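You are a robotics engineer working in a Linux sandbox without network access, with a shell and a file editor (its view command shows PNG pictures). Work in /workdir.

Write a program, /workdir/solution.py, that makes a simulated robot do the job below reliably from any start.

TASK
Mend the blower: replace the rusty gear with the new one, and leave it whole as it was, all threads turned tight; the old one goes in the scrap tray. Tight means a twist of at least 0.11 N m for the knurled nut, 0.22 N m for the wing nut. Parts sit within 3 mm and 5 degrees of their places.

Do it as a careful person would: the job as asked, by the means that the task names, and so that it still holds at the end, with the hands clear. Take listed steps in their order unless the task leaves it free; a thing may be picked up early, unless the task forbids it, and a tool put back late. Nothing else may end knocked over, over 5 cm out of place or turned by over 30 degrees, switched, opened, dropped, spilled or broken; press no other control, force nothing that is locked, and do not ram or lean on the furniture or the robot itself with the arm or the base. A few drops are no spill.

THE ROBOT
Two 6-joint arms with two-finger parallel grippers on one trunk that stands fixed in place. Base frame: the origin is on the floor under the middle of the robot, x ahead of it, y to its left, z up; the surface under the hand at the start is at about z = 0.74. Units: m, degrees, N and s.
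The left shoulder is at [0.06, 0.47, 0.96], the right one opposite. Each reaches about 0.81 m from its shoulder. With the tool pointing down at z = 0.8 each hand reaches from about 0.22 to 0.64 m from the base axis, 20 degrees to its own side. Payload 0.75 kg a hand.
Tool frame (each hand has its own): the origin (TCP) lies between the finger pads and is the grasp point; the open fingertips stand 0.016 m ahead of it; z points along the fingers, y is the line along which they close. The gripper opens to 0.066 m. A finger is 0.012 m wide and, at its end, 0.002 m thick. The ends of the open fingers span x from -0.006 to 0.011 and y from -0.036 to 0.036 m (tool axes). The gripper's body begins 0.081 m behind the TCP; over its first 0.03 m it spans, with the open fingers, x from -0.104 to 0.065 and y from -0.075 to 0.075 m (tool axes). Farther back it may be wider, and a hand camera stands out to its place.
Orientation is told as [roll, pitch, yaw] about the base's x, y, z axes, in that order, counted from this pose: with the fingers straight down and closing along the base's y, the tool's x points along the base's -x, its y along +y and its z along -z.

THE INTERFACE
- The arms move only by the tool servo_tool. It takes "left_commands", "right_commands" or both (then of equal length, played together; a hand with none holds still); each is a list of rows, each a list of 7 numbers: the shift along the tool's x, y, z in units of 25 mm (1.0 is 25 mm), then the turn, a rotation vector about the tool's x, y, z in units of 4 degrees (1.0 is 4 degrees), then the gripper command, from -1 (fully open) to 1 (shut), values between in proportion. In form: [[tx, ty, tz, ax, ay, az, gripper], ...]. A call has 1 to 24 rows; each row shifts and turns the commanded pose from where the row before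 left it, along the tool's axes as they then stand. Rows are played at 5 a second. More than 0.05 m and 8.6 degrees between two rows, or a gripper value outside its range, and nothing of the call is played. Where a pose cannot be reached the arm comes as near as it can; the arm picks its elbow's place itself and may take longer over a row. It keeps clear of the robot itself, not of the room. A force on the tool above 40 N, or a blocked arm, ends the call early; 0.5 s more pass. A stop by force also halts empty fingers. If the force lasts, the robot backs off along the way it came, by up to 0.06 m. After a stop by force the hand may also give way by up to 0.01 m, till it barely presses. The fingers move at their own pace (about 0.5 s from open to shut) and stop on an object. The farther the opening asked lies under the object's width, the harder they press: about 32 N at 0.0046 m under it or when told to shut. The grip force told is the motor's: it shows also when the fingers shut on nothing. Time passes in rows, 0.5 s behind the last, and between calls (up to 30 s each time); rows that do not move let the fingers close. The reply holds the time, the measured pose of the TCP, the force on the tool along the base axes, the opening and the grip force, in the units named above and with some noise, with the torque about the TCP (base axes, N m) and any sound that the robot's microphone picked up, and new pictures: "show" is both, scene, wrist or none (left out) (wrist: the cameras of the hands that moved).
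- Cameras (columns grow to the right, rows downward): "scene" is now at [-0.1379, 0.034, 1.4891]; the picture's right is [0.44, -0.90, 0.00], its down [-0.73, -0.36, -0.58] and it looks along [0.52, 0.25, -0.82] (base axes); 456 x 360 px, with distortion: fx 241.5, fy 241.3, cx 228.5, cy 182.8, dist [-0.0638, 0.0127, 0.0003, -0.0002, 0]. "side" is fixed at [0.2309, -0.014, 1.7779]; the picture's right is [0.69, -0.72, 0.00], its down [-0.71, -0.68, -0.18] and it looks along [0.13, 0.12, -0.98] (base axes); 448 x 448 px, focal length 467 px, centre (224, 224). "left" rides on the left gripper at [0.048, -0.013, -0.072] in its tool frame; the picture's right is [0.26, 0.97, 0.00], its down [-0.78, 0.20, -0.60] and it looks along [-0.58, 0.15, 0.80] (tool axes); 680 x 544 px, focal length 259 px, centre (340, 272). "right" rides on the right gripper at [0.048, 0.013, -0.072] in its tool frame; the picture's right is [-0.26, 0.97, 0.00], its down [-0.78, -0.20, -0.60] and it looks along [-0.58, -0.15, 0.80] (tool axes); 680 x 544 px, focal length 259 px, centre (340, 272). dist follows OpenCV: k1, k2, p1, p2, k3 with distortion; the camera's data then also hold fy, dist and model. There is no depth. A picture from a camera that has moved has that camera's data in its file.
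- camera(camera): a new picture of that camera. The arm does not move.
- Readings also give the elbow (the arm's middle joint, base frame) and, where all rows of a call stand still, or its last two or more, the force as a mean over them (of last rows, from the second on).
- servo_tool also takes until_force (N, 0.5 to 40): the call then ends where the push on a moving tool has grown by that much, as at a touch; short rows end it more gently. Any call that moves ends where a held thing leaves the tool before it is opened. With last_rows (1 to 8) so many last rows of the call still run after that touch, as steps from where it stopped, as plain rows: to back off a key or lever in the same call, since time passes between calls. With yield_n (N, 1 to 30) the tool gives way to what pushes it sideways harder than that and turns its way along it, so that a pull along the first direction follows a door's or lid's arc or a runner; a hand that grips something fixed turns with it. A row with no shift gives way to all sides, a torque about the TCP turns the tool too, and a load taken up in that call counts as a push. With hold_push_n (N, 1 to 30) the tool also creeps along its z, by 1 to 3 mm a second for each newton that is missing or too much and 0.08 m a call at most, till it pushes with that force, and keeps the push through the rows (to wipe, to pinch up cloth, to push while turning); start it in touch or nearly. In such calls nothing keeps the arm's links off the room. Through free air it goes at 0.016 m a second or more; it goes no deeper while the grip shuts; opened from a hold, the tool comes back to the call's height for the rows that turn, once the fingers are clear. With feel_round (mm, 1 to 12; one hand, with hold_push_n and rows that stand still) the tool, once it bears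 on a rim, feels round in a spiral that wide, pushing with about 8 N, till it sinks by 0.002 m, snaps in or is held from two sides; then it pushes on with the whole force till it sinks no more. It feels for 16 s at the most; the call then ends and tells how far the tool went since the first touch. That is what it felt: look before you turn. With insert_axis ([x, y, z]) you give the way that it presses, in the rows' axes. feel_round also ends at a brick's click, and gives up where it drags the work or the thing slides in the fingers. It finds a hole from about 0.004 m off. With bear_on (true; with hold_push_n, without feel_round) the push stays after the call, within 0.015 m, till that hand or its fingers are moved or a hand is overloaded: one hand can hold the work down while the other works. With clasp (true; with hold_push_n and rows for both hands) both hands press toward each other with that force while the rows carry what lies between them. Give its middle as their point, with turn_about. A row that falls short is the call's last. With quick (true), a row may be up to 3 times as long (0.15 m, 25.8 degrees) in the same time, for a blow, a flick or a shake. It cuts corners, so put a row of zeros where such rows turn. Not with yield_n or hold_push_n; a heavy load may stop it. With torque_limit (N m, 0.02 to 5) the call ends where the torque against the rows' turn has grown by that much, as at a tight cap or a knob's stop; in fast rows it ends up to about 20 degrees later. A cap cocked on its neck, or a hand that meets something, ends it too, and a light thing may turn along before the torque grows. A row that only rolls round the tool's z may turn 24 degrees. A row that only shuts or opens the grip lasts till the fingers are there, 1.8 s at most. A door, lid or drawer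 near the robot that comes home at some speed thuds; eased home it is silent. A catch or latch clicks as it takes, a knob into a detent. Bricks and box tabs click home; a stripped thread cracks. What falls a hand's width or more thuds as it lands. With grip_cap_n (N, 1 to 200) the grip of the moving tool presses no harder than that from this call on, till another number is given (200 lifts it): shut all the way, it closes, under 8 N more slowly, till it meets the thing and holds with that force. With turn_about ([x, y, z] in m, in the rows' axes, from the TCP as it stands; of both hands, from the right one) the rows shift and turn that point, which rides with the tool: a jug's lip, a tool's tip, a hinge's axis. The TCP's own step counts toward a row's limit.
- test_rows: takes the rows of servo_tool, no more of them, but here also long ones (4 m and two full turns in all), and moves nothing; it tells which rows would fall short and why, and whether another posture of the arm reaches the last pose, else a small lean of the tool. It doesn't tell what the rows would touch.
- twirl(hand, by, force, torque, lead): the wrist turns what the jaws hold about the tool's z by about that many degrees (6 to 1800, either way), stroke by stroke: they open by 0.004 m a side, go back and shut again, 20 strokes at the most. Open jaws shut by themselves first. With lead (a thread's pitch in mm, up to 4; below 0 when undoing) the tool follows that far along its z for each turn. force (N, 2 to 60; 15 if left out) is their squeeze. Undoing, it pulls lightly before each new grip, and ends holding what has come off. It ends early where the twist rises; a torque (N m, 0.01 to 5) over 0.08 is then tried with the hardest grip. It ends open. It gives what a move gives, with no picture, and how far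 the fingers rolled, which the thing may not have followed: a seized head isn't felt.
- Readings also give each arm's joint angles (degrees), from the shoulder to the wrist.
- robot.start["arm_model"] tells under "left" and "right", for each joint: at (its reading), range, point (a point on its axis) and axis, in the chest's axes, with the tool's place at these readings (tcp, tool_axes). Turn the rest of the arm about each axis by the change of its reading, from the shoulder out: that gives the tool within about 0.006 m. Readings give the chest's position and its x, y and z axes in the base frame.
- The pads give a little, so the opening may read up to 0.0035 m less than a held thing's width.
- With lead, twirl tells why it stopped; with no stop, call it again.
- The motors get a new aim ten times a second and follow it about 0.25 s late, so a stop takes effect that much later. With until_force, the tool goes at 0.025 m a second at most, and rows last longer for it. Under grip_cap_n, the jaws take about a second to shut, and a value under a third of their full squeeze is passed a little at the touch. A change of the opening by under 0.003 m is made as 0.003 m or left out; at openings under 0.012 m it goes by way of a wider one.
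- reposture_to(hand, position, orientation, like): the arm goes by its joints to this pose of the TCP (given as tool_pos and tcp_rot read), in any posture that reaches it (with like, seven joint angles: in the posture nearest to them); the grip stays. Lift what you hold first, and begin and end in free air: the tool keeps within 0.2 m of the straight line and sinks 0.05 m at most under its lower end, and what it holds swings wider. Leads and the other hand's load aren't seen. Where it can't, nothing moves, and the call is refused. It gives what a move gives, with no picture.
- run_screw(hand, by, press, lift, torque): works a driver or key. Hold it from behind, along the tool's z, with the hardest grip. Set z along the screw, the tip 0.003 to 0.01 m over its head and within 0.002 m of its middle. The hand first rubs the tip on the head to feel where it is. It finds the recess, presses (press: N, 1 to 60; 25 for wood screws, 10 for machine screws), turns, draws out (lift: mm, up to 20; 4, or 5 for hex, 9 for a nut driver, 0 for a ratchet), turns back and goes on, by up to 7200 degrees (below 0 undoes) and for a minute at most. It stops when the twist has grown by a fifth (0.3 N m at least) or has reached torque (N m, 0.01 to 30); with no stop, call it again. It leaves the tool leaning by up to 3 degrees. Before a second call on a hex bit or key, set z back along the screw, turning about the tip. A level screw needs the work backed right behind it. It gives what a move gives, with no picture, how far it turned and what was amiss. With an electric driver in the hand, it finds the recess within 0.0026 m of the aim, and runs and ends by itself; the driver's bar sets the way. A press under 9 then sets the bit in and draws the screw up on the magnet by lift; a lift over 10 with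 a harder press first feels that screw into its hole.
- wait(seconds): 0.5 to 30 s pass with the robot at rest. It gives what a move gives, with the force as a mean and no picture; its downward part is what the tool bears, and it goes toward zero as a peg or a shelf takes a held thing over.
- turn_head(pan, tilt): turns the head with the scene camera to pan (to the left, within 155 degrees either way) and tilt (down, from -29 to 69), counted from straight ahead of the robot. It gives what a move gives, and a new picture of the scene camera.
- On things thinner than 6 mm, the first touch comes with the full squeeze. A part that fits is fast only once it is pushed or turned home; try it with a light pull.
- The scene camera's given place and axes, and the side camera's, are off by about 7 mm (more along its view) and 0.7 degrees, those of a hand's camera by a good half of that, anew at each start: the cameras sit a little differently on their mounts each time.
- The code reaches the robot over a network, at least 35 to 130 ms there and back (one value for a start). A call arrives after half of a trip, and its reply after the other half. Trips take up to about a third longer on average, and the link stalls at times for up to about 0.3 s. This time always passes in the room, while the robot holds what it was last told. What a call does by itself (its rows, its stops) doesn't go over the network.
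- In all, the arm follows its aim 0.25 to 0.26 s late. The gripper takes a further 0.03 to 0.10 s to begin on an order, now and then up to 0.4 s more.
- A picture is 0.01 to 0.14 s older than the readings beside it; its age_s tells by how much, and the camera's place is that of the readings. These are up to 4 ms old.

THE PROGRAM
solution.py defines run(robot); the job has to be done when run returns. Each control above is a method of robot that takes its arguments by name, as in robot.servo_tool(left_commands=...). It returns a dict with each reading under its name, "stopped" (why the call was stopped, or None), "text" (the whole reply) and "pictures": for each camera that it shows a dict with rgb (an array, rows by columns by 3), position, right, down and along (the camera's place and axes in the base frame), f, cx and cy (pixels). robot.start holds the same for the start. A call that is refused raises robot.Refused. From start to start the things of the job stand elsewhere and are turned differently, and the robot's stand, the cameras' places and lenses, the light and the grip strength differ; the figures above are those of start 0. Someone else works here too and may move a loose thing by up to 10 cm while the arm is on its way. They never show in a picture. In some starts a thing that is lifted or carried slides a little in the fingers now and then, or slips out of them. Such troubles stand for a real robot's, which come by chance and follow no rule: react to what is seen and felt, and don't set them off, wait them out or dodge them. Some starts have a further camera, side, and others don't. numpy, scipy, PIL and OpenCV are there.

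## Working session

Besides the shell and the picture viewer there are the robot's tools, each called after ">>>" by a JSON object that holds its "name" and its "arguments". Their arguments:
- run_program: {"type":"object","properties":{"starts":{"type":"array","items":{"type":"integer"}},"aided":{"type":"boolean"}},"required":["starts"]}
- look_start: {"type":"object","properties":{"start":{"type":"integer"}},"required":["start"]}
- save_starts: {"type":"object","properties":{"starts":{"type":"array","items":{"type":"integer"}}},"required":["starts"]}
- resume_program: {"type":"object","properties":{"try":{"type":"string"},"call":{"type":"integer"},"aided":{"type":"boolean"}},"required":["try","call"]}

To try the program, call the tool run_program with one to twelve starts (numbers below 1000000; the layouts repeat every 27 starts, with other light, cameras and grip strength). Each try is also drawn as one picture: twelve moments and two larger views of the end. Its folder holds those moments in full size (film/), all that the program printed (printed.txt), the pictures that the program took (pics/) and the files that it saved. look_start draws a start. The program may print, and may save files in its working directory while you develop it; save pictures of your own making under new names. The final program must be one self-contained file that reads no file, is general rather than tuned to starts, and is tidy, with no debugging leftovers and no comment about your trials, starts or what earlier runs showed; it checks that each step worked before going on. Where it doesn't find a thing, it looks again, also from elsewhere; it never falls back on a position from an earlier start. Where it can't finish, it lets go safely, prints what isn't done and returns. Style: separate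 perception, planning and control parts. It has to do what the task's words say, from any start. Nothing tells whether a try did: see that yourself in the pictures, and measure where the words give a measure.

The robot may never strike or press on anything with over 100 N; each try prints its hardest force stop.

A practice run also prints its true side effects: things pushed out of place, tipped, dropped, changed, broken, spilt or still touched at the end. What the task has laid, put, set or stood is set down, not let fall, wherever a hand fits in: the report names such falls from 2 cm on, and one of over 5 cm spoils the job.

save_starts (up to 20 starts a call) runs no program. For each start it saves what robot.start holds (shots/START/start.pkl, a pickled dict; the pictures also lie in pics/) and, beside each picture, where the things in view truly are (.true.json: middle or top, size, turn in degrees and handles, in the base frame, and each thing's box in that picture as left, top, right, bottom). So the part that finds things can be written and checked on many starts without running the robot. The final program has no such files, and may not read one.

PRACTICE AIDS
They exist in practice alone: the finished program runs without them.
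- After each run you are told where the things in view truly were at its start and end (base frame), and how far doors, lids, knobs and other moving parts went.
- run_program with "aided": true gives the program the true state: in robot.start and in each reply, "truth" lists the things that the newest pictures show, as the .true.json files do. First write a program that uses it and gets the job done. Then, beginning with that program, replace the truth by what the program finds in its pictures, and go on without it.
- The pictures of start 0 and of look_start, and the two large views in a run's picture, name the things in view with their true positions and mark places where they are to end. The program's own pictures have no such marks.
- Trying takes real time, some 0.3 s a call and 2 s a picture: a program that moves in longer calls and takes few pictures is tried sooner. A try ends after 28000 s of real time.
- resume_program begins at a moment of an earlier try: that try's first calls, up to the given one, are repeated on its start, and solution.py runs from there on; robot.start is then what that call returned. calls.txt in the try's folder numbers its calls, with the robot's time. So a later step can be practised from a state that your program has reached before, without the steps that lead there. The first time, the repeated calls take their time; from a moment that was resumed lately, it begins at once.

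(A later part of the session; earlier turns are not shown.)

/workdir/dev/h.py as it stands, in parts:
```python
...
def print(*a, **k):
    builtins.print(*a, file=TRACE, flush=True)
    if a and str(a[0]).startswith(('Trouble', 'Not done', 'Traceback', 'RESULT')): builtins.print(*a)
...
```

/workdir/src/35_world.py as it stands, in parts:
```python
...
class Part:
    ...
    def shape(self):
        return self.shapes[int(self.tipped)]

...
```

>>> {"name": "run_program", "arguments": {"starts": [1012,1000,2034,2035,2041,2036,2047,2051,2027,2033,2039,2045]}}

```text
start 1012: the program ran to its end; ended at 1738 s after 1363 calls; force stops 0; side effects: none; picture: runs/069_start1012/film.png
truly, at the start (base frame, m): blower housing middle [0.387, 0.048, 0.81], turned -122.0 degrees; new gear middle [0.417, 0.334, 0.757], turned -31.0 degrees; crank wheel middle [0.419, 0.098, 0.836], turned -122.0 degrees; gear bridge middle [0.402, 0.071, 0.83], turned -122.0 degrees; crank middle [0.387, 0.119, 0.886], turned 148.0 degrees; knurled nut middle [0.419, 0.098, 0.879], turned -122.0 degrees; wing nut middle [0.444, 0.137, 0.846], turned -122.0 degrees; wing nut middle [0.36, 0.006, 0.846], turned -122.0 degrees; rusty gear middle [0.397, 0.064, 0.808], turned -122.0 degrees; tray top [0.388, -0.219, 0.744], turned -95.0 degrees; scrap tray middle [0.388, -0.219, 0.754], turned -95.0 degrees
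truly, at the end (base frame, m): blower housing middle [0.387, 0.048, 0.81], turned -122.0 degrees; new gear middle [0.397, 0.064, 0.808], turned 67.0 degrees; crank wheel middle [0.419, 0.098, 0.836], turned -122.0 degrees; gear bridge middle [0.402, 0.072, 0.83], turned -122.0 degrees; crank middle [0.387, 0.118, 0.886], turned 147.0 degrees; knurled nut middle [0.419, 0.098, 0.879], turned 168.0 degrees; wing nut middle [0.444, 0.137, 0.846], turned 100.0 degrees; wing nut middle [0.36, 0.006, 0.846], turned -96.0 degrees; rusty gear middle [0.386, -0.218, 0.76], turned 115.0 degrees; tray top [0.388, -0.219, 0.744], turned -95.0 degrees; scrap tray middle [0.388, -0.219, 0.754], turned -95.0 degrees
Done: find the blower.
Done: take off the knurled nut.
Done: take off the crank.
Done: take off the inner wing nut.
Done: take off the outer wing nut.
Done: take off the gear bridge.
Done: take off the crank wheel.
Done: take off the rusty gear.
Trouble: the new gear is not where it was.
Done: put on the new gear.
Done: put on the crank wheel.
Done: put on the gear bridge.
Done: put on the outer wing nut.
Done: put on the inner wing nut.
Done: put on the crank.
Done: put on the knurled nut.
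Done: check the crank.
Done: put the rusty gear in the scrap tray.
Done: clear the hands.

start 1000: the program ran to its end; ended at 1629 s after 1337 calls; force stops 0; side effects: none; picture: runs/069_start1000/film.png
truly, at the start (base frame, m): blower housing middle [0.412, 0.098, 0.81], turned -98.0 degrees; new gear middle [0.458, 0.306, 0.757], turned 156.0 degrees; crank wheel middle [0.421, 0.157, 0.836], turned -98.0 degrees; gear bridge middle [0.416, 0.125, 0.83], turned -98.0 degrees; crank middle [0.383, 0.163, 0.886], turned 172.0 degrees; knurled nut middle [0.421, 0.157, 0.879], turned -98.0 degrees; wing nut middle [0.428, 0.203, 0.846], turned -98.0 degrees; wing nut middle [0.405, 0.048, 0.846], turned -98.0 degrees; rusty gear middle [0.415, 0.117, 0.808], turned -98.0 degrees; tray top [0.433, -0.192, 0.744], turned -66.0 degrees; scrap tray middle [0.433, -0.192, 0.754], turned -66.0 degrees
truly, at the end (base frame, m): blower housing middle [0.412, 0.098, 0.81], turned -98.0 degrees; new gear middle [0.415, 0.117, 0.808], turned -128.0 degrees; crank wheel middle [0.421, 0.157, 0.836], turned -98.0 degrees; gear bridge middle [0.417, 0.125, 0.83], turned -98.0 degrees; crank middle [0.384, 0.162, 0.886], turned 172.0 degrees; knurled nut middle [0.421, 0.157, 0.879], turned 10.0 degrees; wing nut middle [0.428, 0.203, 0.846], turned 101.0 degrees; wing nut middle [0.405, 0.048, 0.846], turned -90.0 degrees; rusty gear middle [0.433, -0.191, 0.76], turned 129.0 degrees; tray top [0.433, -0.192, 0.744], turned -66.0 degrees; scrap tray middle [0.433, -0.192, 0.754], turned -66.0 degrees
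Done: find the blower.
Done: take off the knurled nut.
Done: take off the crank.
Done: take off the inner wing nut.
Done: take off the outer wing nut.
Done: take off the gear bridge.
Done: take off the crank wheel.
Done: take off the rusty gear.
Done: put on the new gear.
Done: put on the crank wheel.
Done: put on the gear bridge.
Done: put on the outer wing nut.
Done: put on the inner wing nut.
Done: put on the crank.
Done: put on the knurled nut.
Done: check the crank.
Done: put the rusty gear in the scrap tray.
Done: clear the hands.

start 2034: the program ran to its end; ended at 1681 s after 1452 calls; force stops 0; side effects: none; picture: runs/069_start2034/film.png
truly, at the start (base frame, m): blower housing middle [0.387, 0.088, 0.81], turned -109.0 degrees; new gear middle [0.406, 0.339, 0.757], turned 108.0 degrees; crank wheel middle [0.407, 0.144, 0.836], turned -109.0 degrees; gear bridge middle [0.397, 0.114, 0.83], turned -109.0 degrees; crank middle [0.371, 0.157, 0.886], turned 161.0 degrees; knurled nut middle [0.407, 0.144, 0.879], turned -109.0 degrees; wing nut middle [0.423, 0.188, 0.846], turned -109.0 degrees; wing nut middle [0.371, 0.04, 0.846], turned -109.0 degrees; rusty gear middle [0.394, 0.106, 0.808], turned -109.0 degrees; tray top [0.401, -0.21, 0.744], turned -89.0 degrees; scrap tray middle [0.401, -0.21, 0.754], turned -89.0 degrees; blower leaflet middle [0.72, 0.212, 0.873], turned -101.0 degrees
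truly, at the end (base frame, m): blower housing middle [0.387, 0.088, 0.81], turned -109.0 degrees; new gear middle [0.394, 0.107, 0.808], turned 166.0 degrees; crank wheel middle [0.407, 0.145, 0.836], turned -110.0 degrees; gear bridge middle [0.397, 0.115, 0.83], turned -109.0 degrees; crank middle [0.372, 0.157, 0.886], turned 160.0 degrees; knurled nut middle [0.407, 0.145, 0.879], turned 2.0 degrees; wing nut middle [0.422, 0.188, 0.846], turned 101.0 degrees; wing nut middle [0.371, 0.041, 0.846], turned -96.0 degrees; rusty gear middle [0.399, -0.213, 0.76], turned 121.0 degrees; tray top [0.401, -0.21, 0.744], turned -89.0 degrees; scrap tray middle [0.401, -0.21, 0.754], turned -89.0 degrees
Done: find the blower.
Done: take off the knurled nut.
Done: take off the crank.
Done: take off the inner wing nut.
Done: take off the outer wing nut.
Done: take off the gear bridge.
Done: take off the crank wheel.
Done: take off the rusty gear.
Done: put on the new gear.
Done: put on the crank wheel.
Done: put on the gear bridge.
Done: put on the outer wing nut.
Done: put on the inner wing nut.
Done: put on the crank.
Done: put on the knurled nut.
Done: check the crank.
Done: put the rusty gear in the scrap tray.
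Done: clear the hands.

start 2035: the program ran to its end; ended at 272 s after 48 calls; force stops 0; side effects: none; picture: runs/069_start2035/film.png
truly, at the start (base frame, m): blower housing middle [0.373, 0.236, 0.81], turned -120.0 degrees; new gear middle [0.301, 0.505, 0.757], turned 144.0 degrees; crank wheel middle [0.403, 0.288, 0.836], turned -120.0 degrees; gear bridge middle [0.387, 0.26, 0.83], turned -120.0 degrees; crank middle [0.37, 0.306, 0.886], turned 150.0 degrees; knurled nut middle [0.403, 0.288, 0.879], turned -120.0 degrees; wing nut middle [0.426, 0.328, 0.846], turned -120.0 degrees; wing nut middle [0.348, 0.192, 0.846], turned -120.0 degrees; rusty gear middle [0.383, 0.252, 0.808], turned -120.0 degrees; tray top [0.344, -0.089, 0.744], turned -72.0 degrees
truly, at the end (base frame, m): blower housing middle [0.373, 0.236, 0.81], turned -120.0 degrees; new gear middle [0.301, 0.505, 0.757], turned 144.0 degrees; crank wheel middle [0.403, 0.288, 0.836], turned -120.0 degrees; gear bridge middle [0.387, 0.26, 0.83], turned -120.0 degrees; crank middle [0.37, 0.306, 0.886], turned 150.0 degrees; knurled nut middle [0.403, 0.288, 0.879], turned -120.0 degrees; wing nut middle [0.426, 0.328, 0.846], turned -120.0 degrees; wing nut middle [0.348, 0.192, 0.846], turned -120.0 degrees; rusty gear middle [0.383, 0.252, 0.808], turned -120.0 degrees; tray top [0.344, -0.089, 0.744], turned -72.0 degrees
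Trouble: the blower was not found.
Trouble: the blower was not found.
Trouble: the blower was not found.
Trouble: the blower was not found.
Trouble: the blower was not found.
Trouble: the blower was not found.
Trouble: the blower was not found.
Trouble: the blower was not found.
Not done: find the blower; take off the knurled nut; take off the crank; take off the inner wing nut; take off the outer wing nut; take off the gear bridge; take off the crank wheel; take off the rusty gear; put on the new gear; put on the crank wheel; put on the gear bridge; put on the outer wing nut; put on the inner wing nut; put on the crank; put on the knurled nut; check the crank; put the rusty gear in the scrap tray; clear the hands.

start 2041: the program ran to its end; ended at 1720 s after 1394 calls; force stops 0; side effects: none; picture: runs/069_start2041/film.png
truly, at the start (base frame, m): blower housing middle [0.367, 0.015, 0.81], turned -109.0 degrees; new gear middle [0.394, 0.238, 0.757], turned -130.0 degrees; crank wheel middle [0.387, 0.072, 0.836], turned -109.0 degrees; gear bridge middle [0.377, 0.042, 0.83], turned -109.0 degrees; crank middle [0.351, 0.084, 0.886], turned 161.0 degrees; knurled nut middle [0.387, 0.072, 0.879], turned -109.0 degrees; wing nut middle [0.402, 0.115, 0.846], turned -109.0 degrees; wing nut middle [0.351, -0.032, 0.846], turned -109.0 degrees; rusty gear middle [0.374, 0.034, 0.808], turned -109.0 degrees; tray top [0.371, -0.244, 0.744], turned -74.0 degrees; scrap tray middle [0.371, -0.244, 0.754], turned -74.0 degrees
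truly, at the end (base frame, m): blower housing middle [0.367, 0.015, 0.81], turned -109.0 degrees; new gear middle [0.374, 0.033, 0.808], turned -29.0 degrees; crank wheel middle [0.387, 0.072, 0.836], turned -109.0 degrees; gear bridge middle [0.377, 0.041, 0.83], turned -109.0 degrees; crank middle [0.351, 0.084, 0.886], turned 161.0 degrees; knurled nut middle [0.387, 0.072, 0.879], turned 9.0 degrees; wing nut middle [0.402, 0.115, 0.846], turned 93.0 degrees; wing nut middle [0.351, -0.032, 0.846], turned -102.0 degrees; rusty gear middle [0.371, -0.248, 0.76], turned 51.0 degrees; tray top [0.371, -0.244, 0.744], turned -74.0 degrees; scrap tray middle [0.371, -0.244, 0.754], turned -74.0 degrees
Done: find the blower.
Done: take off the knurled nut.
Done: take off the crank.
Done: take off the inner wing nut.
Done: take off the outer wing nut.
Done: take off the gear bridge.
Done: take off the crank wheel.
Done: take off the rusty gear.
Done: put on the new gear.
Done: put on the crank wheel.
Done: put on the gear bridge.
Done: put on the outer wing nut.
Done: put on the inner wing nut.
Done: put on the crank.
Done: put on the knurled nut.
Done: check the crank.
Trouble: the right arm was stopped on its way.
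Trouble: the rusty gear slipped out of the fingers.
Trouble: the right arm was stopped on its way.
Trouble: the rusty gear slipped out of the fingers.
Trouble: the rusty gear is not between the fingers as it should be.
Done: put the rusty gear in the scrap tray.
Done: clear the hands.

start 2036: the program ran to its end; ended at 1769 s after 1383 calls; force stops 0; side effects: none; picture: runs/069_start2036/film.png
truly, at the start (base frame, m): blower housing middle [0.419, 0.138, 0.81], turned -39.0 degrees; new gear middle [0.416, 0.411, 0.757], turned -157.0 degrees; crank wheel middle [0.372, 0.175, 0.836], turned -39.0 degrees; gear bridge middle [0.397, 0.155, 0.83], turned -39.0 degrees; crank middle [0.349, 0.146, 0.886], turned -129.0 degrees; knurled nut middle [0.372, 0.175, 0.879], turned -39.0 degrees; wing nut middle [0.337, 0.204, 0.846], turned -39.0 degrees; wing nut middle [0.458, 0.106, 0.846], turned -39.0 degrees; rusty gear middle [0.404, 0.15, 0.808], turned -39.0 degrees; tray top [0.423, -0.139, 0.744], turned -59.0 degrees; scrap tray middle [0.423, -0.139, 0.754], turned -59.0 degrees
truly, at the end (base frame, m): blower housing middle [0.419, 0.138, 0.81], turned -39.0 degrees; new gear middle [0.404, 0.15, 0.808], turned 175.0 degrees; crank wheel middle [0.373, 0.175, 0.836], turned -40.0 degrees; gear bridge middle [0.398, 0.155, 0.83], turned -39.0 degrees; crank middle [0.349, 0.146, 0.886], turned -130.0 degrees; knurled nut middle [0.372, 0.175, 0.879], turned -163.0 degrees; wing nut middle [0.337, 0.204, 0.846], turned 92.0 degrees; wing nut middle [0.458, 0.107, 0.846], turned -84.0 degrees; rusty gear middle [0.421, -0.14, 0.76], turned -73.0 degrees; tray top [0.423, -0.139, 0.744], turned -59.0 degrees
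Done: find the blower.
Done: take off the knurled nut.
Done: take off the crank.
Done: take off the inner wing nut.
Done: take off the outer wing nut.
Done: take off the gear bridge.
Done: take off the crank wheel.
Done: take off the rusty gear.
Done: put on the new gear.
Done: put on the crank wheel.
Done: put on the gear bridge.
Done: put on the outer wing nut.
Done: put on the inner wing nut.
Done: put on the crank.
Done: put on the knurled nut.
Done: check the crank.
Done: put the rusty gear in the scrap tray.
Done: clear the hands.

start 2047: the program ran to its end; ended at 1751 s after 1469 calls; force stops 0; side effects: none; picture: runs/069_start2047/film.png
truly, at the start (base frame, m): blower housing middle [0.418, 0.053, 0.81], turned -111.0 degrees; new gear middle [0.466, 0.341, 0.757], turned 54.0 degrees; crank wheel middle [0.44, 0.11, 0.836], turned -111.0 degrees; gear bridge middle [0.428, 0.08, 0.83], turned -111.0 degrees; crank middle [0.404, 0.123, 0.886], turned 159.0 degrees; knurled nut middle [0.44, 0.11, 0.879], turned -111.0 degrees; wing nut middle [0.456, 0.153, 0.846], turned -111.0 degrees; wing nut middle [0.401, 0.007, 0.846], turned -111.0 degrees; rusty gear middle [0.425, 0.072, 0.808], turned -111.0 degrees; tray top [0.518, -0.276, 0.744], turned -81.0 degrees; scrap tray middle [0.518, -0.276, 0.754], turned -81.0 degrees; blower leaflet middle [0.692, 0.174, 0.873], turned -93.0 degrees
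truly, at the end (base frame, m): blower housing middle [0.418, 0.054, 0.81], turned -111.0 degrees; new gear middle [0.425, 0.072, 0.808], turned 144.0 degrees; crank wheel middle [0.44, 0.109, 0.836], turned -109.0 degrees; gear bridge middle [0.429, 0.079, 0.83], turned -111.0 degrees; crank middle [0.404, 0.122, 0.886], turned 160.0 degrees; knurled nut middle [0.44, 0.11, 0.879], turned 2.0 degrees; wing nut middle [0.456, 0.153, 0.846], turned 103.0 degrees; wing nut middle [0.401, 0.007, 0.846], turned -85.0 degrees; rusty gear middle [0.518, -0.276, 0.76], turned 99.0 degrees; tray top [0.518, -0.276, 0.744], turned -81.0 degrees; scrap tray middle [0.518, -0.276, 0.754], turned -81.0 degrees
Done: find the blower.
Done: take off the knurled nut.
Done: take off the crank.
Done: take off the inner wing nut.
Done: take off the outer wing nut.
Done: take off the gear bridge.
Done: take off the crank wheel.
Done: take off the rusty gear.
Done: put on the new gear.
Done: put on the crank wheel.
Done: put on the gear bridge.
Trouble: the outer wing nut cannot be made out in the fingers.
Done: put on the outer wing nut.
Done: put on the inner wing nut.
Trouble: the crank is not where it was.
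Done: put on the crank.
Done: put on the knurled nut.
Done: check the crank.
Done: put the rusty gear in the scrap tray.
Done: clear the hands.

start 2051: the program ran to its end; ended at 1666 s after 1457 calls; force stops 0; side effects: none; picture: runs/069_start2051/film.png
truly, at the start (base frame, m): blower housing middle [0.364, 0.016, 0.81], turned -86.0 degrees; new gear middle [0.505, 0.268, 0.757], turned 166.0 degrees; crank wheel middle [0.36, 0.075, 0.836], turned -86.0 degrees; gear bridge middle [0.362, 0.044, 0.83], turned -86.0 degrees; crank middle [0.322, 0.073, 0.886], turned -176.0 degrees; knurled nut middle [0.36, 0.075, 0.879], turned -86.0 degrees; wing nut middle [0.357, 0.121, 0.846], turned -86.0 degrees; wing nut middle [0.367, -0.034, 0.846], turned -86.0 degrees; rusty gear middle [0.362, 0.035, 0.808], turned -86.0 degrees; tray top [0.396, -0.236, 0.744], turned -82.0 degrees; scrap tray middle [0.396, -0.236, 0.754], turned -82.0 degrees; blower leaflet middle [0.654, -0.058, 0.873], turned -78.0 degrees
truly, at the end (base frame, m): blower housing middle [0.364, 0.016, 0.81], turned -86.0 degrees; new gear middle [0.362, 0.035, 0.808], turned -76.0 degrees; crank wheel middle [0.36, 0.075, 0.836], turned -85.0 degrees; gear bridge middle [0.362, 0.043, 0.83], turned -86.0 degrees; crank middle [0.331, 0.318, 0.769], turned -148.0 degrees; knurled nut middle [0.352, 0.238, 0.748], turned 75.0 degrees; wing nut middle [0.375, 0.237, 0.747], turned 76.0 degrees; wing nut middle [0.367, -0.034, 0.846], turned 89.0 degrees; rusty gear middle [0.25, -0.101, 0.757], turned 110.0 degrees; tray top [0.396, -0.236, 0.744], turned -82.0 degrees; scrap tray middle [0.396, -0.236, 0.754], turned -82.0 degrees
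Done: find the blower.
Done: take off the knurled nut.
Done: take off the crank.
Done: take off the inner wing nut.
Done: take off the outer wing nut.
Done: take off the gear bridge.
Done: take off the crank wheel.
Done: take off the rusty gear.
Done: put on the new gear.
Done: put on the crank wheel.
Done: put on the gear bridge.
Done: put on the outer wing nut.
Trouble: the left arm was stopped on its way.
Trouble: the inner wing nut slipped out of the fingers.
Trouble: the hand did not get down to the inner wing nut.
Trouble: the left arm was stopped on its way.
Trouble: the left arm was stopped on its way.
Trouble: the hand did not get down to the inner wing nut.
Trouble: the inner wing nut is not where it was.
Trouble: the hand did not get down to the inner wing nut.
Trouble: the hand did not get down to the inner wing nut.
Not done: put on the inner wing nut; put on the crank; put on the knurled nut; check the crank; put the rusty gear in the scrap tray; clear the hands.

start 2027: the program ran to its end; ended at 1605 s after 1357 calls; force stops 0; side effects: none; picture: runs/069_start2027/film.png
truly, at the start (base frame, m): blower housing middle [0.433, 0.096, 0.81], turned -91.0 degrees; new gear middle [0.287, 0.276, 0.757], turned -43.0 degrees; crank wheel middle [0.433, 0.156, 0.836], turned -91.0 degrees; gear bridge middle [0.433, 0.124, 0.83], turned -91.0 degrees; crank middle [0.395, 0.156, 0.886], turned 179.0 degrees; knurled nut middle [0.433, 0.156, 0.879], turned -91.0 degrees; wing nut middle [0.434, 0.202, 0.846], turned -91.0 degrees; wing nut middle [0.432, 0.046, 0.846], turned -91.0 degrees; rusty gear middle [0.433, 0.115, 0.808], turned -91.0 degrees; tray top [0.359, -0.24, 0.744], turned -87.0 degrees; scrap tray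 middle [0.359, -0.24, 0.754], turned -87.0 degrees
truly, at the end (base frame, m): blower housing middle [0.432, 0.096, 0.81], turned -91.0 degrees; new gear middle [0.432, 0.115, 0.808], turned -41.0 degrees; crank wheel middle [0.433, 0.156, 0.836], turned -91.0 degrees; gear bridge middle [0.433, 0.123, 0.83], turned -90.0 degrees; crank middle [0.395, 0.156, 0.886], turned 179.0 degrees; knurled nut middle [0.433, 0.156, 0.879], turned 20.0 degrees; wing nut middle [0.434, 0.202, 0.846], turned 102.0 degrees; wing nut middle [0.432, 0.046, 0.846], turned 89.0 degrees; rusty gear middle [0.362, -0.242, 0.76], turned -152.0 degrees; tray top [0.359, -0.24, 0.744], turned -87.0 degrees; scrap tray middle [0.359, -0.24, 0.754], turned -87.0 degrees
Done: find the blower.
Done: take off the knurled nut.
Done: take off the crank.
Done: take off the inner wing nut.
Done: take off the outer wing nut.
Done: take off the gear bridge.
Done: take off the crank wheel.
Done: take off the rusty gear.
Done: put on the new gear.
Done: put on the crank wheel.
Done: put on the gear bridge.
Done: put on the outer wing nut.
Done: put on the inner wing nut.
Done: put on the crank.
Done: put on the knurled nut.
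Done: check the crank.
Done: put the rusty gear in the scrap tray.
Done: clear the hands.

start 2033: the program ran to its end; ended at 1608 s after 1370 calls; force stops 0; side effects: none; picture: runs/069_start2033/film.png
truly, at the start (base frame, m): blower housing middle [0.492, 0.171, 0.81], turned -82.0 degrees; new gear middle [0.444, 0.433, 0.757], turned -17.0 degrees; crank wheel middle [0.484, 0.23, 0.836], turned -82.0 degrees; gear bridge middle [0.489, 0.199, 0.83], turned -82.0 degrees; crank middle [0.447, 0.225, 0.886], turned -172.0 degrees; knurled nut middle [0.484, 0.23, 0.879], turned -82.0 degrees; wing nut middle [0.478, 0.276, 0.846], turned -82.0 degrees; wing nut middle [0.499, 0.121, 0.846], turned -82.0 degrees; rusty gear middle [0.49, 0.19, 0.808], turned -82.0 degrees; tray top [0.46, -0.068, 0.744], turned -103.0 degrees; scrap tray middle [0.46, -0.068, 0.754], turned -103.0 degrees
truly, at the end (base frame, m): blower housing middle [0.492, 0.171, 0.81], turned -82.0 degrees; new gear middle [0.49, 0.19, 0.808], turned -32.0 degrees; crank wheel middle [0.485, 0.23, 0.836], turned -83.0 degrees; gear bridge middle [0.489, 0.198, 0.83], turned -82.0 degrees; crank middle [0.447, 0.225, 0.886], turned -173.0 degrees; knurled nut middle [0.484, 0.23, 0.879], turned 21.0 degrees; wing nut middle [0.478, 0.276, 0.846], turned 111.0 degrees; wing nut middle [0.499, 0.121, 0.846], turned 101.0 degrees; rusty gear middle [0.459, -0.081, 0.76], turned -133.0 degrees; tray top [0.461, -0.068, 0.744], turned -103.0 degrees
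Done: find the blower.
Done: take off the knurled nut.
Done: take off the crank.
Done: take off the inner wing nut.
Done: take off the outer wing nut.
Done: take off the gear bridge.
Done: take off the crank wheel.
Done: take off the rusty gear.
Done: put on the new gear.
Done: put on the crank wheel.
Done: put on the gear bridge.
Done: put on the outer wing nut.
Done: put on the inner wing nut.
Done: put on the crank.
Done: put on the knurled nut.
Done: check the crank.
Done: put the rusty gear in the scrap tray.
Done: clear the hands.

start 2039: the program ran to its end; ended at 1688 s after 1350 calls; force stops 0; side effects: none; picture: runs/069_start2039/film.png
truly, at the start (base frame, m): blower housing middle [0.379, 0.093, 0.81], turned -108.0 degrees; new gear middle [0.304, 0.327, 0.757], turned -175.0 degrees; crank wheel middle [0.397, 0.15, 0.836], turned -108.0 degrees; gear bridge middle [0.387, 0.119, 0.83], turned -108.0 degrees; crank middle [0.361, 0.161, 0.886], turned 162.0 degrees; knurled nut middle [0.397, 0.15, 0.879], turned -108.0 degrees; wing nut middle [0.412, 0.193, 0.846], turned -108.0 degrees; wing nut middle [0.363, 0.045, 0.846], turned -108.0 degrees; rusty gear middle [0.385, 0.111, 0.808], turned -108.0 degrees; tray top [0.4, -0.247, 0.744], turned -116.0 degrees; scrap tray middle [0.4, -0.247, 0.754], turned -116.0 degrees
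truly, at the end (base frame, m): blower housing middle [0.379, 0.093, 0.81], turned -108.0 degrees; new gear middle [0.385, 0.111, 0.808], turned -137.0 degrees; crank wheel middle [0.398, 0.149, 0.836], turned -109.0 degrees; gear bridge middle [0.387, 0.119, 0.83], turned -108.0 degrees; crank middle [0.362, 0.162, 0.886], turned 160.0 degrees; knurled nut middle [0.397, 0.15, 0.879], turned -169.0 degrees; wing nut middle [0.412, 0.193, 0.846], turned -85.0 degrees; wing nut middle [0.363, 0.045, 0.846], turned -94.0 degrees; rusty gear middle [0.398, -0.246, 0.76], turned 164.0 degrees; tray top [0.4, -0.247, 0.744], turned -116.0 degrees; scrap tray middle [0.4, -0.247, 0.754], turned -116.0 degrees
Done: find the blower.
Done: take off the knurled nut.
Done: take off the crank.
Done: take off the inner wing nut.
Done: take off the outer wing nut.
Done: take off the gear bridge.
Trouble: the left arm was stopped on its way.
Trouble: the crank wheel slipped out of the fingers.
Done: take off the crank wheel.
Done: take off the rusty gear.
Done: put on the new gear.
Done: put on the crank wheel.
Done: put on the gear bridge.
Done: put on the outer wing nut.
Done: put on the inner wing nut.
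Done: put on the crank.
Done: put on the knurled nut.
Done: check the crank.
Done: put the rusty gear in the scrap tray.
Done: clear the hands.

start 2045: the program ran to its end; ended at 1650 s after 1391 calls; force stops 0; side effects: none; picture: runs/069_start2045/film.png
truly, at the start (base frame, m): blower housing middle [0.439, 0.092, 0.81], turned -52.0 degrees; new gear middle [0.414, 0.331, 0.757], turned -109.0 degrees; crank wheel middle [0.402, 0.14, 0.836], turned -52.0 degrees; gear bridge middle [0.422, 0.114, 0.83], turned -52.0 degrees; crank middle [0.372, 0.116, 0.886], turned -142.0 degrees; knurled nut middle [0.402, 0.14, 0.879], turned -52.0 degrees; wing nut middle [0.374, 0.176, 0.846], turned -52.0 degrees; wing nut middle [0.47, 0.053, 0.846], turned -52.0 degrees; rusty gear middle [0.427, 0.108, 0.808], turned -52.0 degrees; tray top [0.393, -0.2, 0.744], turned -127.0 degrees; scrap tray middle [0.393, -0.2, 0.754], turned -127.0 degrees
truly, at the end (base frame, m): blower housing middle [0.439, 0.092, 0.81], turned -52.0 degrees; new gear middle [0.427, 0.108, 0.808], turned -133.0 degrees; crank wheel middle [0.403, 0.14, 0.836], turned -52.0 degrees; gear bridge middle [0.423, 0.114, 0.83], turned -52.0 degrees; crank middle [0.373, 0.117, 0.886], turned -143.0 degrees; knurled nut middle [0.402, 0.14, 0.879], turned -11.0 degrees; wing nut middle [0.374, 0.176, 0.846], turned 99.0 degrees; wing nut middle [0.47, 0.053, 0.846], turned -93.0 degrees; rusty gear middle [0.39, -0.2, 0.76], turned -97.0 degrees; tray top [0.393, -0.2, 0.744], turned -127.0 degrees; scrap tray middle [0.393, -0.2, 0.754], turned -127.0 degrees
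Done: find the blower.
Done: take off the knurled nut.
Done: take off the crank.
Done: take off the inner wing nut.
Done: take off the outer wing nut.
Done: take off the gear bridge.
Done: take off the crank wheel.
Done: take off the rusty gear.
Done: put on the new gear.
Done: put on the crank wheel.
Done: put on the gear bridge.
Done: put on the outer wing nut.
Done: put on the inner wing nut.
Done: put on the crank.
Done: put on the knurled nut.
Done: check the crank.
Done: put the rusty gear in the scrap tray.
Done: clear the hands.
```

```bash
cd /workdir && ls runs/069_start2035/pics | tr '\n' ' ' | cut -c1-600; python - <<'EOF'
import cv2,glob,numpy as np
fs=sorted(glob.glob('/workdir/runs/069_start2035/pics/*scene.png'))[:6]
ims=[cv2.imread(f) for f in fs]; print([i.shape for i in ims], fs)
ims=[cv2.resize(i,(600,int(600*i.shape[0]/i.shape[1]))) for i in ims]
cv2.imwrite('/workdir/out/a.png',np.vstack([np.hstack(ims[:3]),np.hstack(ims[3:6])]))
EOF
cat src/20_percept.py
```

```text
000_left.json 000_left.png 000_right.json 000_right.png 000_scene.json 000_scene.png 000_side.json 000_side.png 003_scene.json 003_scene.png 004_scene.json 004_scene.png 005_scene.json 005_scene.png 006_scene.json 006_scene.png 010_scene.json 010_scene.png 011_scene.json 011_scene.png 012_scene.json 012_scene.png 013_scene.json 013_scene.png 017_scene.json 017_scene.png 018_scene.json 018_scene.png 019_scene.json 019_scene.png 020_scene.json 020_scene.png 024_scene.json 024_scene.png 025_scene.json 025_scene.png 026_scene.json 026_scene.png 027_scene.json 027_scene.png 031_scene.json 031_scene
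[(360, 456, 3), (360, 456, 3), (360, 456, 3), (360, 456, 3), (360, 456, 3), (360, 456, 3)] ['/workdir/runs/069_start2035/pics/000_scene.png', '/workdir/runs/069_start2035/pics/003_scene.png', '/workdir/runs/069_start2035/pics/004_scene.png', '/workdir/runs/069_start2035/pics/005_scene.png', '/workdir/runs/069_start2035/pics/006_scene.png', '/workdir/runs/069_start2035/pics/010_scene.png']


# ======================================================================================
# Perception
# ======================================================================================

def tones_of(colours):
    """The two hue figures and the log brightness of colours."""
    logs = np.log(np.asarray(colours, np.float32) + 6.0)
    brightness = np.log(np.mean(colours, axis=-1) + 1.0)
    return np.stack([logs[..., 0] - logs[..., 1], logs[..., 2] - logs[..., 1], brightness], axis=-1)


def table_tones(rgb):
    """How the table top looks in this picture; all other colours are judged against it."""
    tones = tones_of(cv2.blur(rgb, (5, 5))[::5, ::5]).reshape(-1, 3)
    tones, middle = tones[tones[:, 2] > math.log(35)], np.r_[TABLE_HUE, math.log(100)]
    for radius in (0.14, 0.11, 0.08, 0.06, 0.05):
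        near = np.linalg.norm(tones[:, :2] - middle[:2], axis=1) < radius
        if near.sum() > 60:
            middle = np.median(tones[near], axis=0)
    return middle


class Picture:
    """A picture with its lens; points are given in the camera's frame (right, down, along)."""

    def __init__(self, data):
        self.rgb = np.asarray(data['rgb'])[..., :3].astype(np.float32)
        self.focal = np.array([data['f'], data.get('fy', data['f'])], float)
        self.centre = np.array([data['cx'], data['cy']], float) - 0.5
        self.radial = np.asarray(data.get('dist', np.zeros(5)), float)[:2]
        axes = Rotation.from_matrix(np.array([data['right'], data['down'], data['along']], float).T)
        self.told = pose(np.asarray(data['position'], float) * 1000, axes.as_matrix())
        self.table, self.blurred = table_tones(self.rgb), cv2.GaussianBlur(self.rgb, (0, 0), 0.8)
        self.unblank()

    def project(self, points):
        flat = points[..., :2] / np.maximum(points[..., 2:], 1e-3)
        if self.radial.any():
            square = np.minimum((flat ** 2).sum(axis=-1, keepdims=True), 2.5)
            flat = flat * (1 + self.radial[0] * square + self.radial[1] * square ** 2)
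        return flat * self.focal + self.centre

    def rays(self, pixels):
        seen = flat = (np.asarray(pixels, float) - self.centre) / self.focal
        for _ in range(6 if self.radial.any() else 0):
            square = (flat ** 2).sum(axis=-1, keepdims=True)
            flat = seen / (1 + self.radial[0] * square + self.radial[1] * square ** 2)
        return unit(np.concatenate([flat, np.ones_like(flat[..., :1])], axis=-1))

    def inside(self, pixels, margin=0):
        height, width = self.rgb.shape[:2]
        return ((pixels >= margin) & (pixels <= np.array([width, height]) - 1 - margin)).all(axis=-1)

    def sample(self, pixels, image=None):
        """Values of the image at a two-dimensional array of pixels."""
        pixels = pixels.astype(np.float32)
        return cv2.remap(self.rgb if image is None else image, pixels[..., 0], pixels[..., 1],
                         cv2.INTER_LINEAR, borderMode=cv2.BORDER_REPLICATE)

    def likeness(self, colours, material):
        """From 0 to 1: how well colours suit a material. The hue of overexposed ones tells little."""
        look, tones = LOOKS[material], tones_of(colours) - self.table
        stray = ((tones[..., :2] - look[..., :2]) ** 2).sum(axis=-1) / look[..., 2] ** 2
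        stray = stray / np.where(colours.max(axis=-1) > 245, 9, 1)
        excess = tones[..., 2] - np.clip(tones[..., 2], np.log(look[..., 3]), np.log(look[..., 4]))
        return np.exp(-0.5 * (stray + (excess / 0.2) ** 2))

    def blank(self, bodies, least=0.0):
        """Leaves out of later matches the bare table, and what these bodies cover if it has the least likeness to them."""
        height, width = self.rgb.shape[:2]
        grid = np.stack(np.meshgrid(np.arange(2, width, 5), np.arange(2, height, 5)), axis=-1)
        distance, material, _ = cast(bodies, np.zeros(3), self.rays(grid.reshape(-1, 2)))
        self.blanked, self.maps = np.zeros((height, width), bool), {}
        self.bare = self.likeness(self.blurred, MATERIAL['table'])
        for kind in np.unique(material[np.isfinite(distance)]):
            covered = cv2.dilate((material == kind).reshape(grid.shape[:2]).astype(np.uint8), np.ones((3, 3)))
            covered = cv2.resize(covered, (width, height), interpolation=cv2.INTER_NEAREST) > 0
            self.blanked[covered] |= self.likeness(self.blurred[covered], kind) >= least

    def blank_wide(self, width):
        """Also leaves out whatever else is wider than so many pixels, with its corners and fringes."""
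        other = cv2.medianBlur((~self.blanked & (self.bare < 0.25)).astype(np.uint8), 5)
        wide = cv2.morphologyEx(other, cv2.MORPH_OPEN, np.ones((width, width)))
        for _ in range(width // 2):
            wide = cv2.dilate(wide, np.ones((5, 5))) & other
        self.blanked |= cv2.dilate(wide, np.ones((9, 9))) > 0

    def unblank(self):
        self.blanked, self.bare, self.maps = False, 0.0, {}

    def shows(self, material, points, beyond=0.15):
        """The likeness to a material at the places where points appear; beyond, where they do not."""
        if material not in self.maps:
            self.maps[material] = np.where(self.blanked, beyond, self.likeness(self.blurred, material) * (1 - self.bare))
        pixels = self.project(points)
        inside = self.inside(pixels) & (points[..., 2] > 5)
        column, row = np.moveaxis((pixels * inside[..., None]).round().astype(int), -1, 0)
        return np.where(inside, self.maps[material][row, column], beyond)


EDGE_VARIANCE = 6.0
Edges = namedtuple('Edges', 'index points pixels normals weights sides')

# A fitted pose with its information, the share and the length of the edges that were found, and that share for holes alone.
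Fit = namedtuple('Fit', 'pose information support length holes')


def visible_edges(picture, shape, frame, others):
    """The edges of a shape that should show clearly, with the materials to both sides of each."""
    eye = np.zeros(3)
    points, steps = shape.edges(inverse(frame)[:3, 3])
    ahead = apply(frame, points)
    pixels = picture.project(ahead)
    along = picture.project(apply(frame, points + steps / 2)) - picture.project(apply(frame, points - steps / 2))
    length = np.linalg.norm(along, axis=1)
    index = np.flatnonzero((ahead[:, 2] > 10) & picture.inside(pixels, 4) & (length > 0.15))
    bodies = [(shape, frame)] + list(others)
    distance = cast(bodies, eye, unit(ahead[index]))[0]
    index = index[distance > np.linalg.norm(ahead[index], axis=1) - 0.6]
    normals = unit(along[index])[:, ::-1] * (1, -1)
    across = pixels[index, None] + normals[:, None] * np.array([-3.0, -1.0, 1.0, 3.0])[:, None]
    _, material, facing = cast(bodies, eye, picture.rays(across.reshape(-1, 2)))
    material, facing = material.reshape(-1, 4), facing.reshape(-1, 4, 3)
    change = np.where(material[:, 1:] != material[:, :-1], 1.0,
                      0.4 * ((facing[:, 1:] * facing[:, :-1]).sum(axis=2) < 0.8))
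    weights = change[:, 1] * (1 - 0.7 * change[:, 0]) * (1 - 0.7 * change[:, 2]) * np.minimum(length[index], 4)
    weights[(material == MATERIAL['unknown']).any(axis=1)] = 0
    keep = weights > 0
    index = index[keep]
    return Edges(index, points[index], pixels[index], normals[keep], weights[keep], material[keep, 1:3])


def find_edges(picture, edges, pixels, span):
    """Searches across each edge for the colour step that suits it; gives its offset and a confidence."""
    reach = int(2 * span) + 6
    offsets = np.arange(-reach, reach + 1) * 0.5
    line = pixels[:, None] + edges.normals[:, None] * offsets[:, None]
    aside = (edges.normals[:, ::-1] * (0.8, -0.8))[:, None]
    profile = (picture.sample(line - aside) + picture.sample(line) + picture.sample(line + aside)) / 3
    slope = cv2.filter2D(profile, -1, np.array([[-0.5, -1, -0.9, 0, 0.9, 1, 0.5]], np.float32) / 4.4)
    strength = np.linalg.norm(slope, axis=2)
    middle, before, after = strength[:, 5:-5], strength[:, 4:-6], strength[:, 6:-4]
    low, high = profile[:, 1:-9], profile[:, 9:-1]
    suits = (picture.likeness(low, edges.sides[:, :1]) + 0.1) * (picture.likeness(high, edges.sides[:, 1:]) + 0.1)
    contrast = middle / (4 + 0.06 * (low + high).mean(axis=2))
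    score = ((middle >= before) & (middle > after)) * suits * contrast ** 2 / (0.3 + contrast ** 2)
    best = (score * np.sqrt(contrast) * np.exp(-0.7 * (offsets[5:-5] / span) ** 2)).argmax(axis=1)
    pick = np.arange(len(best)), best
    bend = np.minimum(before[pick] + after[pick] - 2 * middle[pick], -1e-6)
    fine = np.clip(0.5 * (before[pick] - after[pick]) / bend, -0.5, 0.5)
    return offsets[5:-5][best] + 0.5 * fine, np.minimum(score[pick], 1.0)


def edge_slopes(picture, edges, frame):
    """How far each edge moves across itself in the picture for each component of a nudge."""
    ahead = apply(frame, edges.points)
    flat = edges.normals * picture.focal
    shift = np.c_[flat, -(flat * ahead[:, :2]).sum(axis=1) / ahead[:, 2]] / ahead[:, 2:]
    return np.c_[shift, np.radians(np.cross(ahead - frame[:3, 3], shift))]


def fit_shape(picture, shape, frame, prior, others=(), riders=(), spans=(6, 4, 2.5, 2), centre=None):
    """Moves a shape (its pose in the camera's frame) until its edges lie on those of the picture.

    prior is the 6 x 6 information on a nudge away from centre. others hide it, as do riders, which move with it.
    """
    centre = frame if centre is None else centre
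    edges = None
    for span in spans:
        if edges is None or np.abs(picture.project(apply(frame, edges.points)) - edges.pixels).max() > 1.5:
            edges = visible_edges(picture, shape, frame, list(others) + [(s, frame @ f) for s, f in riders])
        if len(edges.index) < 8:
            return Fit(frame, np.zeros((6, 6)), 0.0, 0.0, 0.0)
        seen_at = picture.project(apply(frame, edges.points))
        offsets, confidence = find_edges(picture, edges, seen_at, span)
        for scale in np.array([0.6, 0.4, 0.3, 0.22, 0.22]) * span:
            miss = offsets - ((picture.project(apply(frame, edges.points)) - seen_at) * edges.normals).sum(axis=1)
            weights = edges.weights * confidence / (1 + (miss / scale) ** 2) ** 2 / EDGE_VARIANCE
            slopes = edge_slopes(picture, edges, frame)
            information = slopes.T @ (slopes * weights[:, None])
            pull = slopes.T @ (weights * miss) - prior @ difference(frame, centre)
            frame = nudged(frame, np.linalg.solve(information + prior * (1 + scale ** 2), pull))
    found = edges.weights * (confidence > 0.15) * (np.abs(miss) < 0.9)
    at_hole = (edges.sides == MATERIAL['hole']).any(axis=1)
    return Fit(frame, information, found.sum() / edges.weights.sum(), found.sum(),
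               (found[at_hole].sum() + 3) / (edges.weights[at_hole].sum() + 3))


def square_angle(picture, frame):
    """How far the square on top of the crank wheel is turned against this pose of it; 0 if it does not show clearly."""
    angles = np.arange(-45, 45, 1.5)
    side = np.stack(np.meshgrid(np.arange(6, 9.9, 0.3), np.linspace(-5.5, 5.5, 12), WHEEL_HEIGHT, indexing='ij'), axis=-1)
    points = np.array([apply(frame @ upright(0, 0, 0, angle + quarter), side[:, :, 0])
                       for angle in angles for quarter in (0, 90, 180, 270)])
    lines = np.log(picture.sample(picture.project(points).reshape(-1, 12, 2)).mean(axis=2) + 10).mean(axis=1)
    lines = lines.reshape(len(angles), 4, -1)
    scores = np.abs(lines[..., 2:] - lines[..., :-2]).max(axis=2).sum(axis=1)
    return angles[scores.argmax()] if scores.max() > 2.1 * np.median(scores) else 0.0


def spread(shift, angle, axes=np.eye(3)):
    """The information of independent errors along and about the given axes."""
    sigma = np.r_[np.broadcast_to(shift, 3), np.broadcast_to(angle, 3)]
    both = np.kron(np.eye(2), axes[:3, :3])
    return both @ np.diag(sigma ** -2.0) @ both.T


def stencil(picture, bodies, others, cells=40):
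    """Points on the bodies and just round them, each with a material and a weight for or against it."""
    corners = np.vstack([apply(frame, shape.corners) for shape, frame in bodies])
    pixels = picture.project(corners[corners[:, 2] > 5]) if (corners[:, 2] > 5).any() else np.zeros((1, 2))
    low, high = np.clip([pixels.min(axis=0), pixels.max(axis=0)], 0, picture.rgb.shape[1::-1])
    step = max(math.sqrt(np.prod(high - low)) / cells, 0.7)
    grid = np.stack(np.meshgrid(*[np.arange(a - 3 * step, b + 3 * step, step) for a, b in zip(low, high)]), axis=-1)
    rays = picture.rays(grid.reshape(-1, 2))
    distance, material, _ = cast(bodies, np.zeros(3), rays)
    own = np.isfinite(distance)
    if not own.any():
        return np.zeros((0, 3)), np.zeros(0, int), np.zeros(0)
    gap, nearest = distance_transform_edt(~own.reshape(grid.shape[:2]), return_indices=True)
    nearest = np.ravel_multi_index(nearest, grid.shape[:2]).ravel()
    distance, material = distance[nearest], material[nearest]
    cover, covering, _ = cast(others, np.zeros(3), rays)
    keep = (gap.ravel() < 3.1) & (cover > distance) & (LOOKS[material, 2] < 1) & (own | (covering != material))
    keep &= picture.inside(grid.reshape(-1, 2))
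    weights = np.zeros(len(rays))
    for kind in np.unique(material[keep & own]):
        group = keep & own & (material == kind)
        weights[group] = group.sum() ** -0.5
    weights /= max(weights.sum(), 1e-9)
    weights[keep & ~own] = -0.8 / max((keep & ~own).sum(), 1)
    return rays[keep] * distance[keep, None], material[keep], weights[keep]


def stencil_scores(picture, points, material, weights, shifts):
    """How well a stencil's materials show at each of these shifts of it, up to 1."""
    return sum((picture.shows(kind, points[material == kind] + shifts[:, None]) @ weights[material == kind]
                for kind in np.unique(material)), np.zeros(len(shifts)))


def best_match(picture, bodies, others, frames, shifts, cells=40):
    """Tries the bodies (placed in each frame) at all shifts; gives the best score and its frame."""
    best = (-1.0, frames[0])
    for frame in frames:
        sample = stencil(picture, [(shape, frame @ place) for shape, place in bodies], others, cells)
        if len(sample[0]) < 20:
            continue
        tried = shifts
        if len(shifts) > 300:
            tried = shifts[np.argsort(-stencil_scores(picture, *(column[::7] for column in sample), shifts))[:150]]
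        values = stencil_scores(picture, *sample, tried)
        if values.max() > best[0]:
            best = (float(values.max()), pose(frame[:3, 3] + tried[values.argmax()], frame[:3, :3]))
    return best


def lattice(reach, step):
    """Points at regular steps within the given reach along each axis."""
    axes = [np.arange(-(extent // step), extent // step + 1) * step for extent in reach]
    return np.stack(np.meshgrid(*axes), axis=-1).reshape(-1, len(reach))
```

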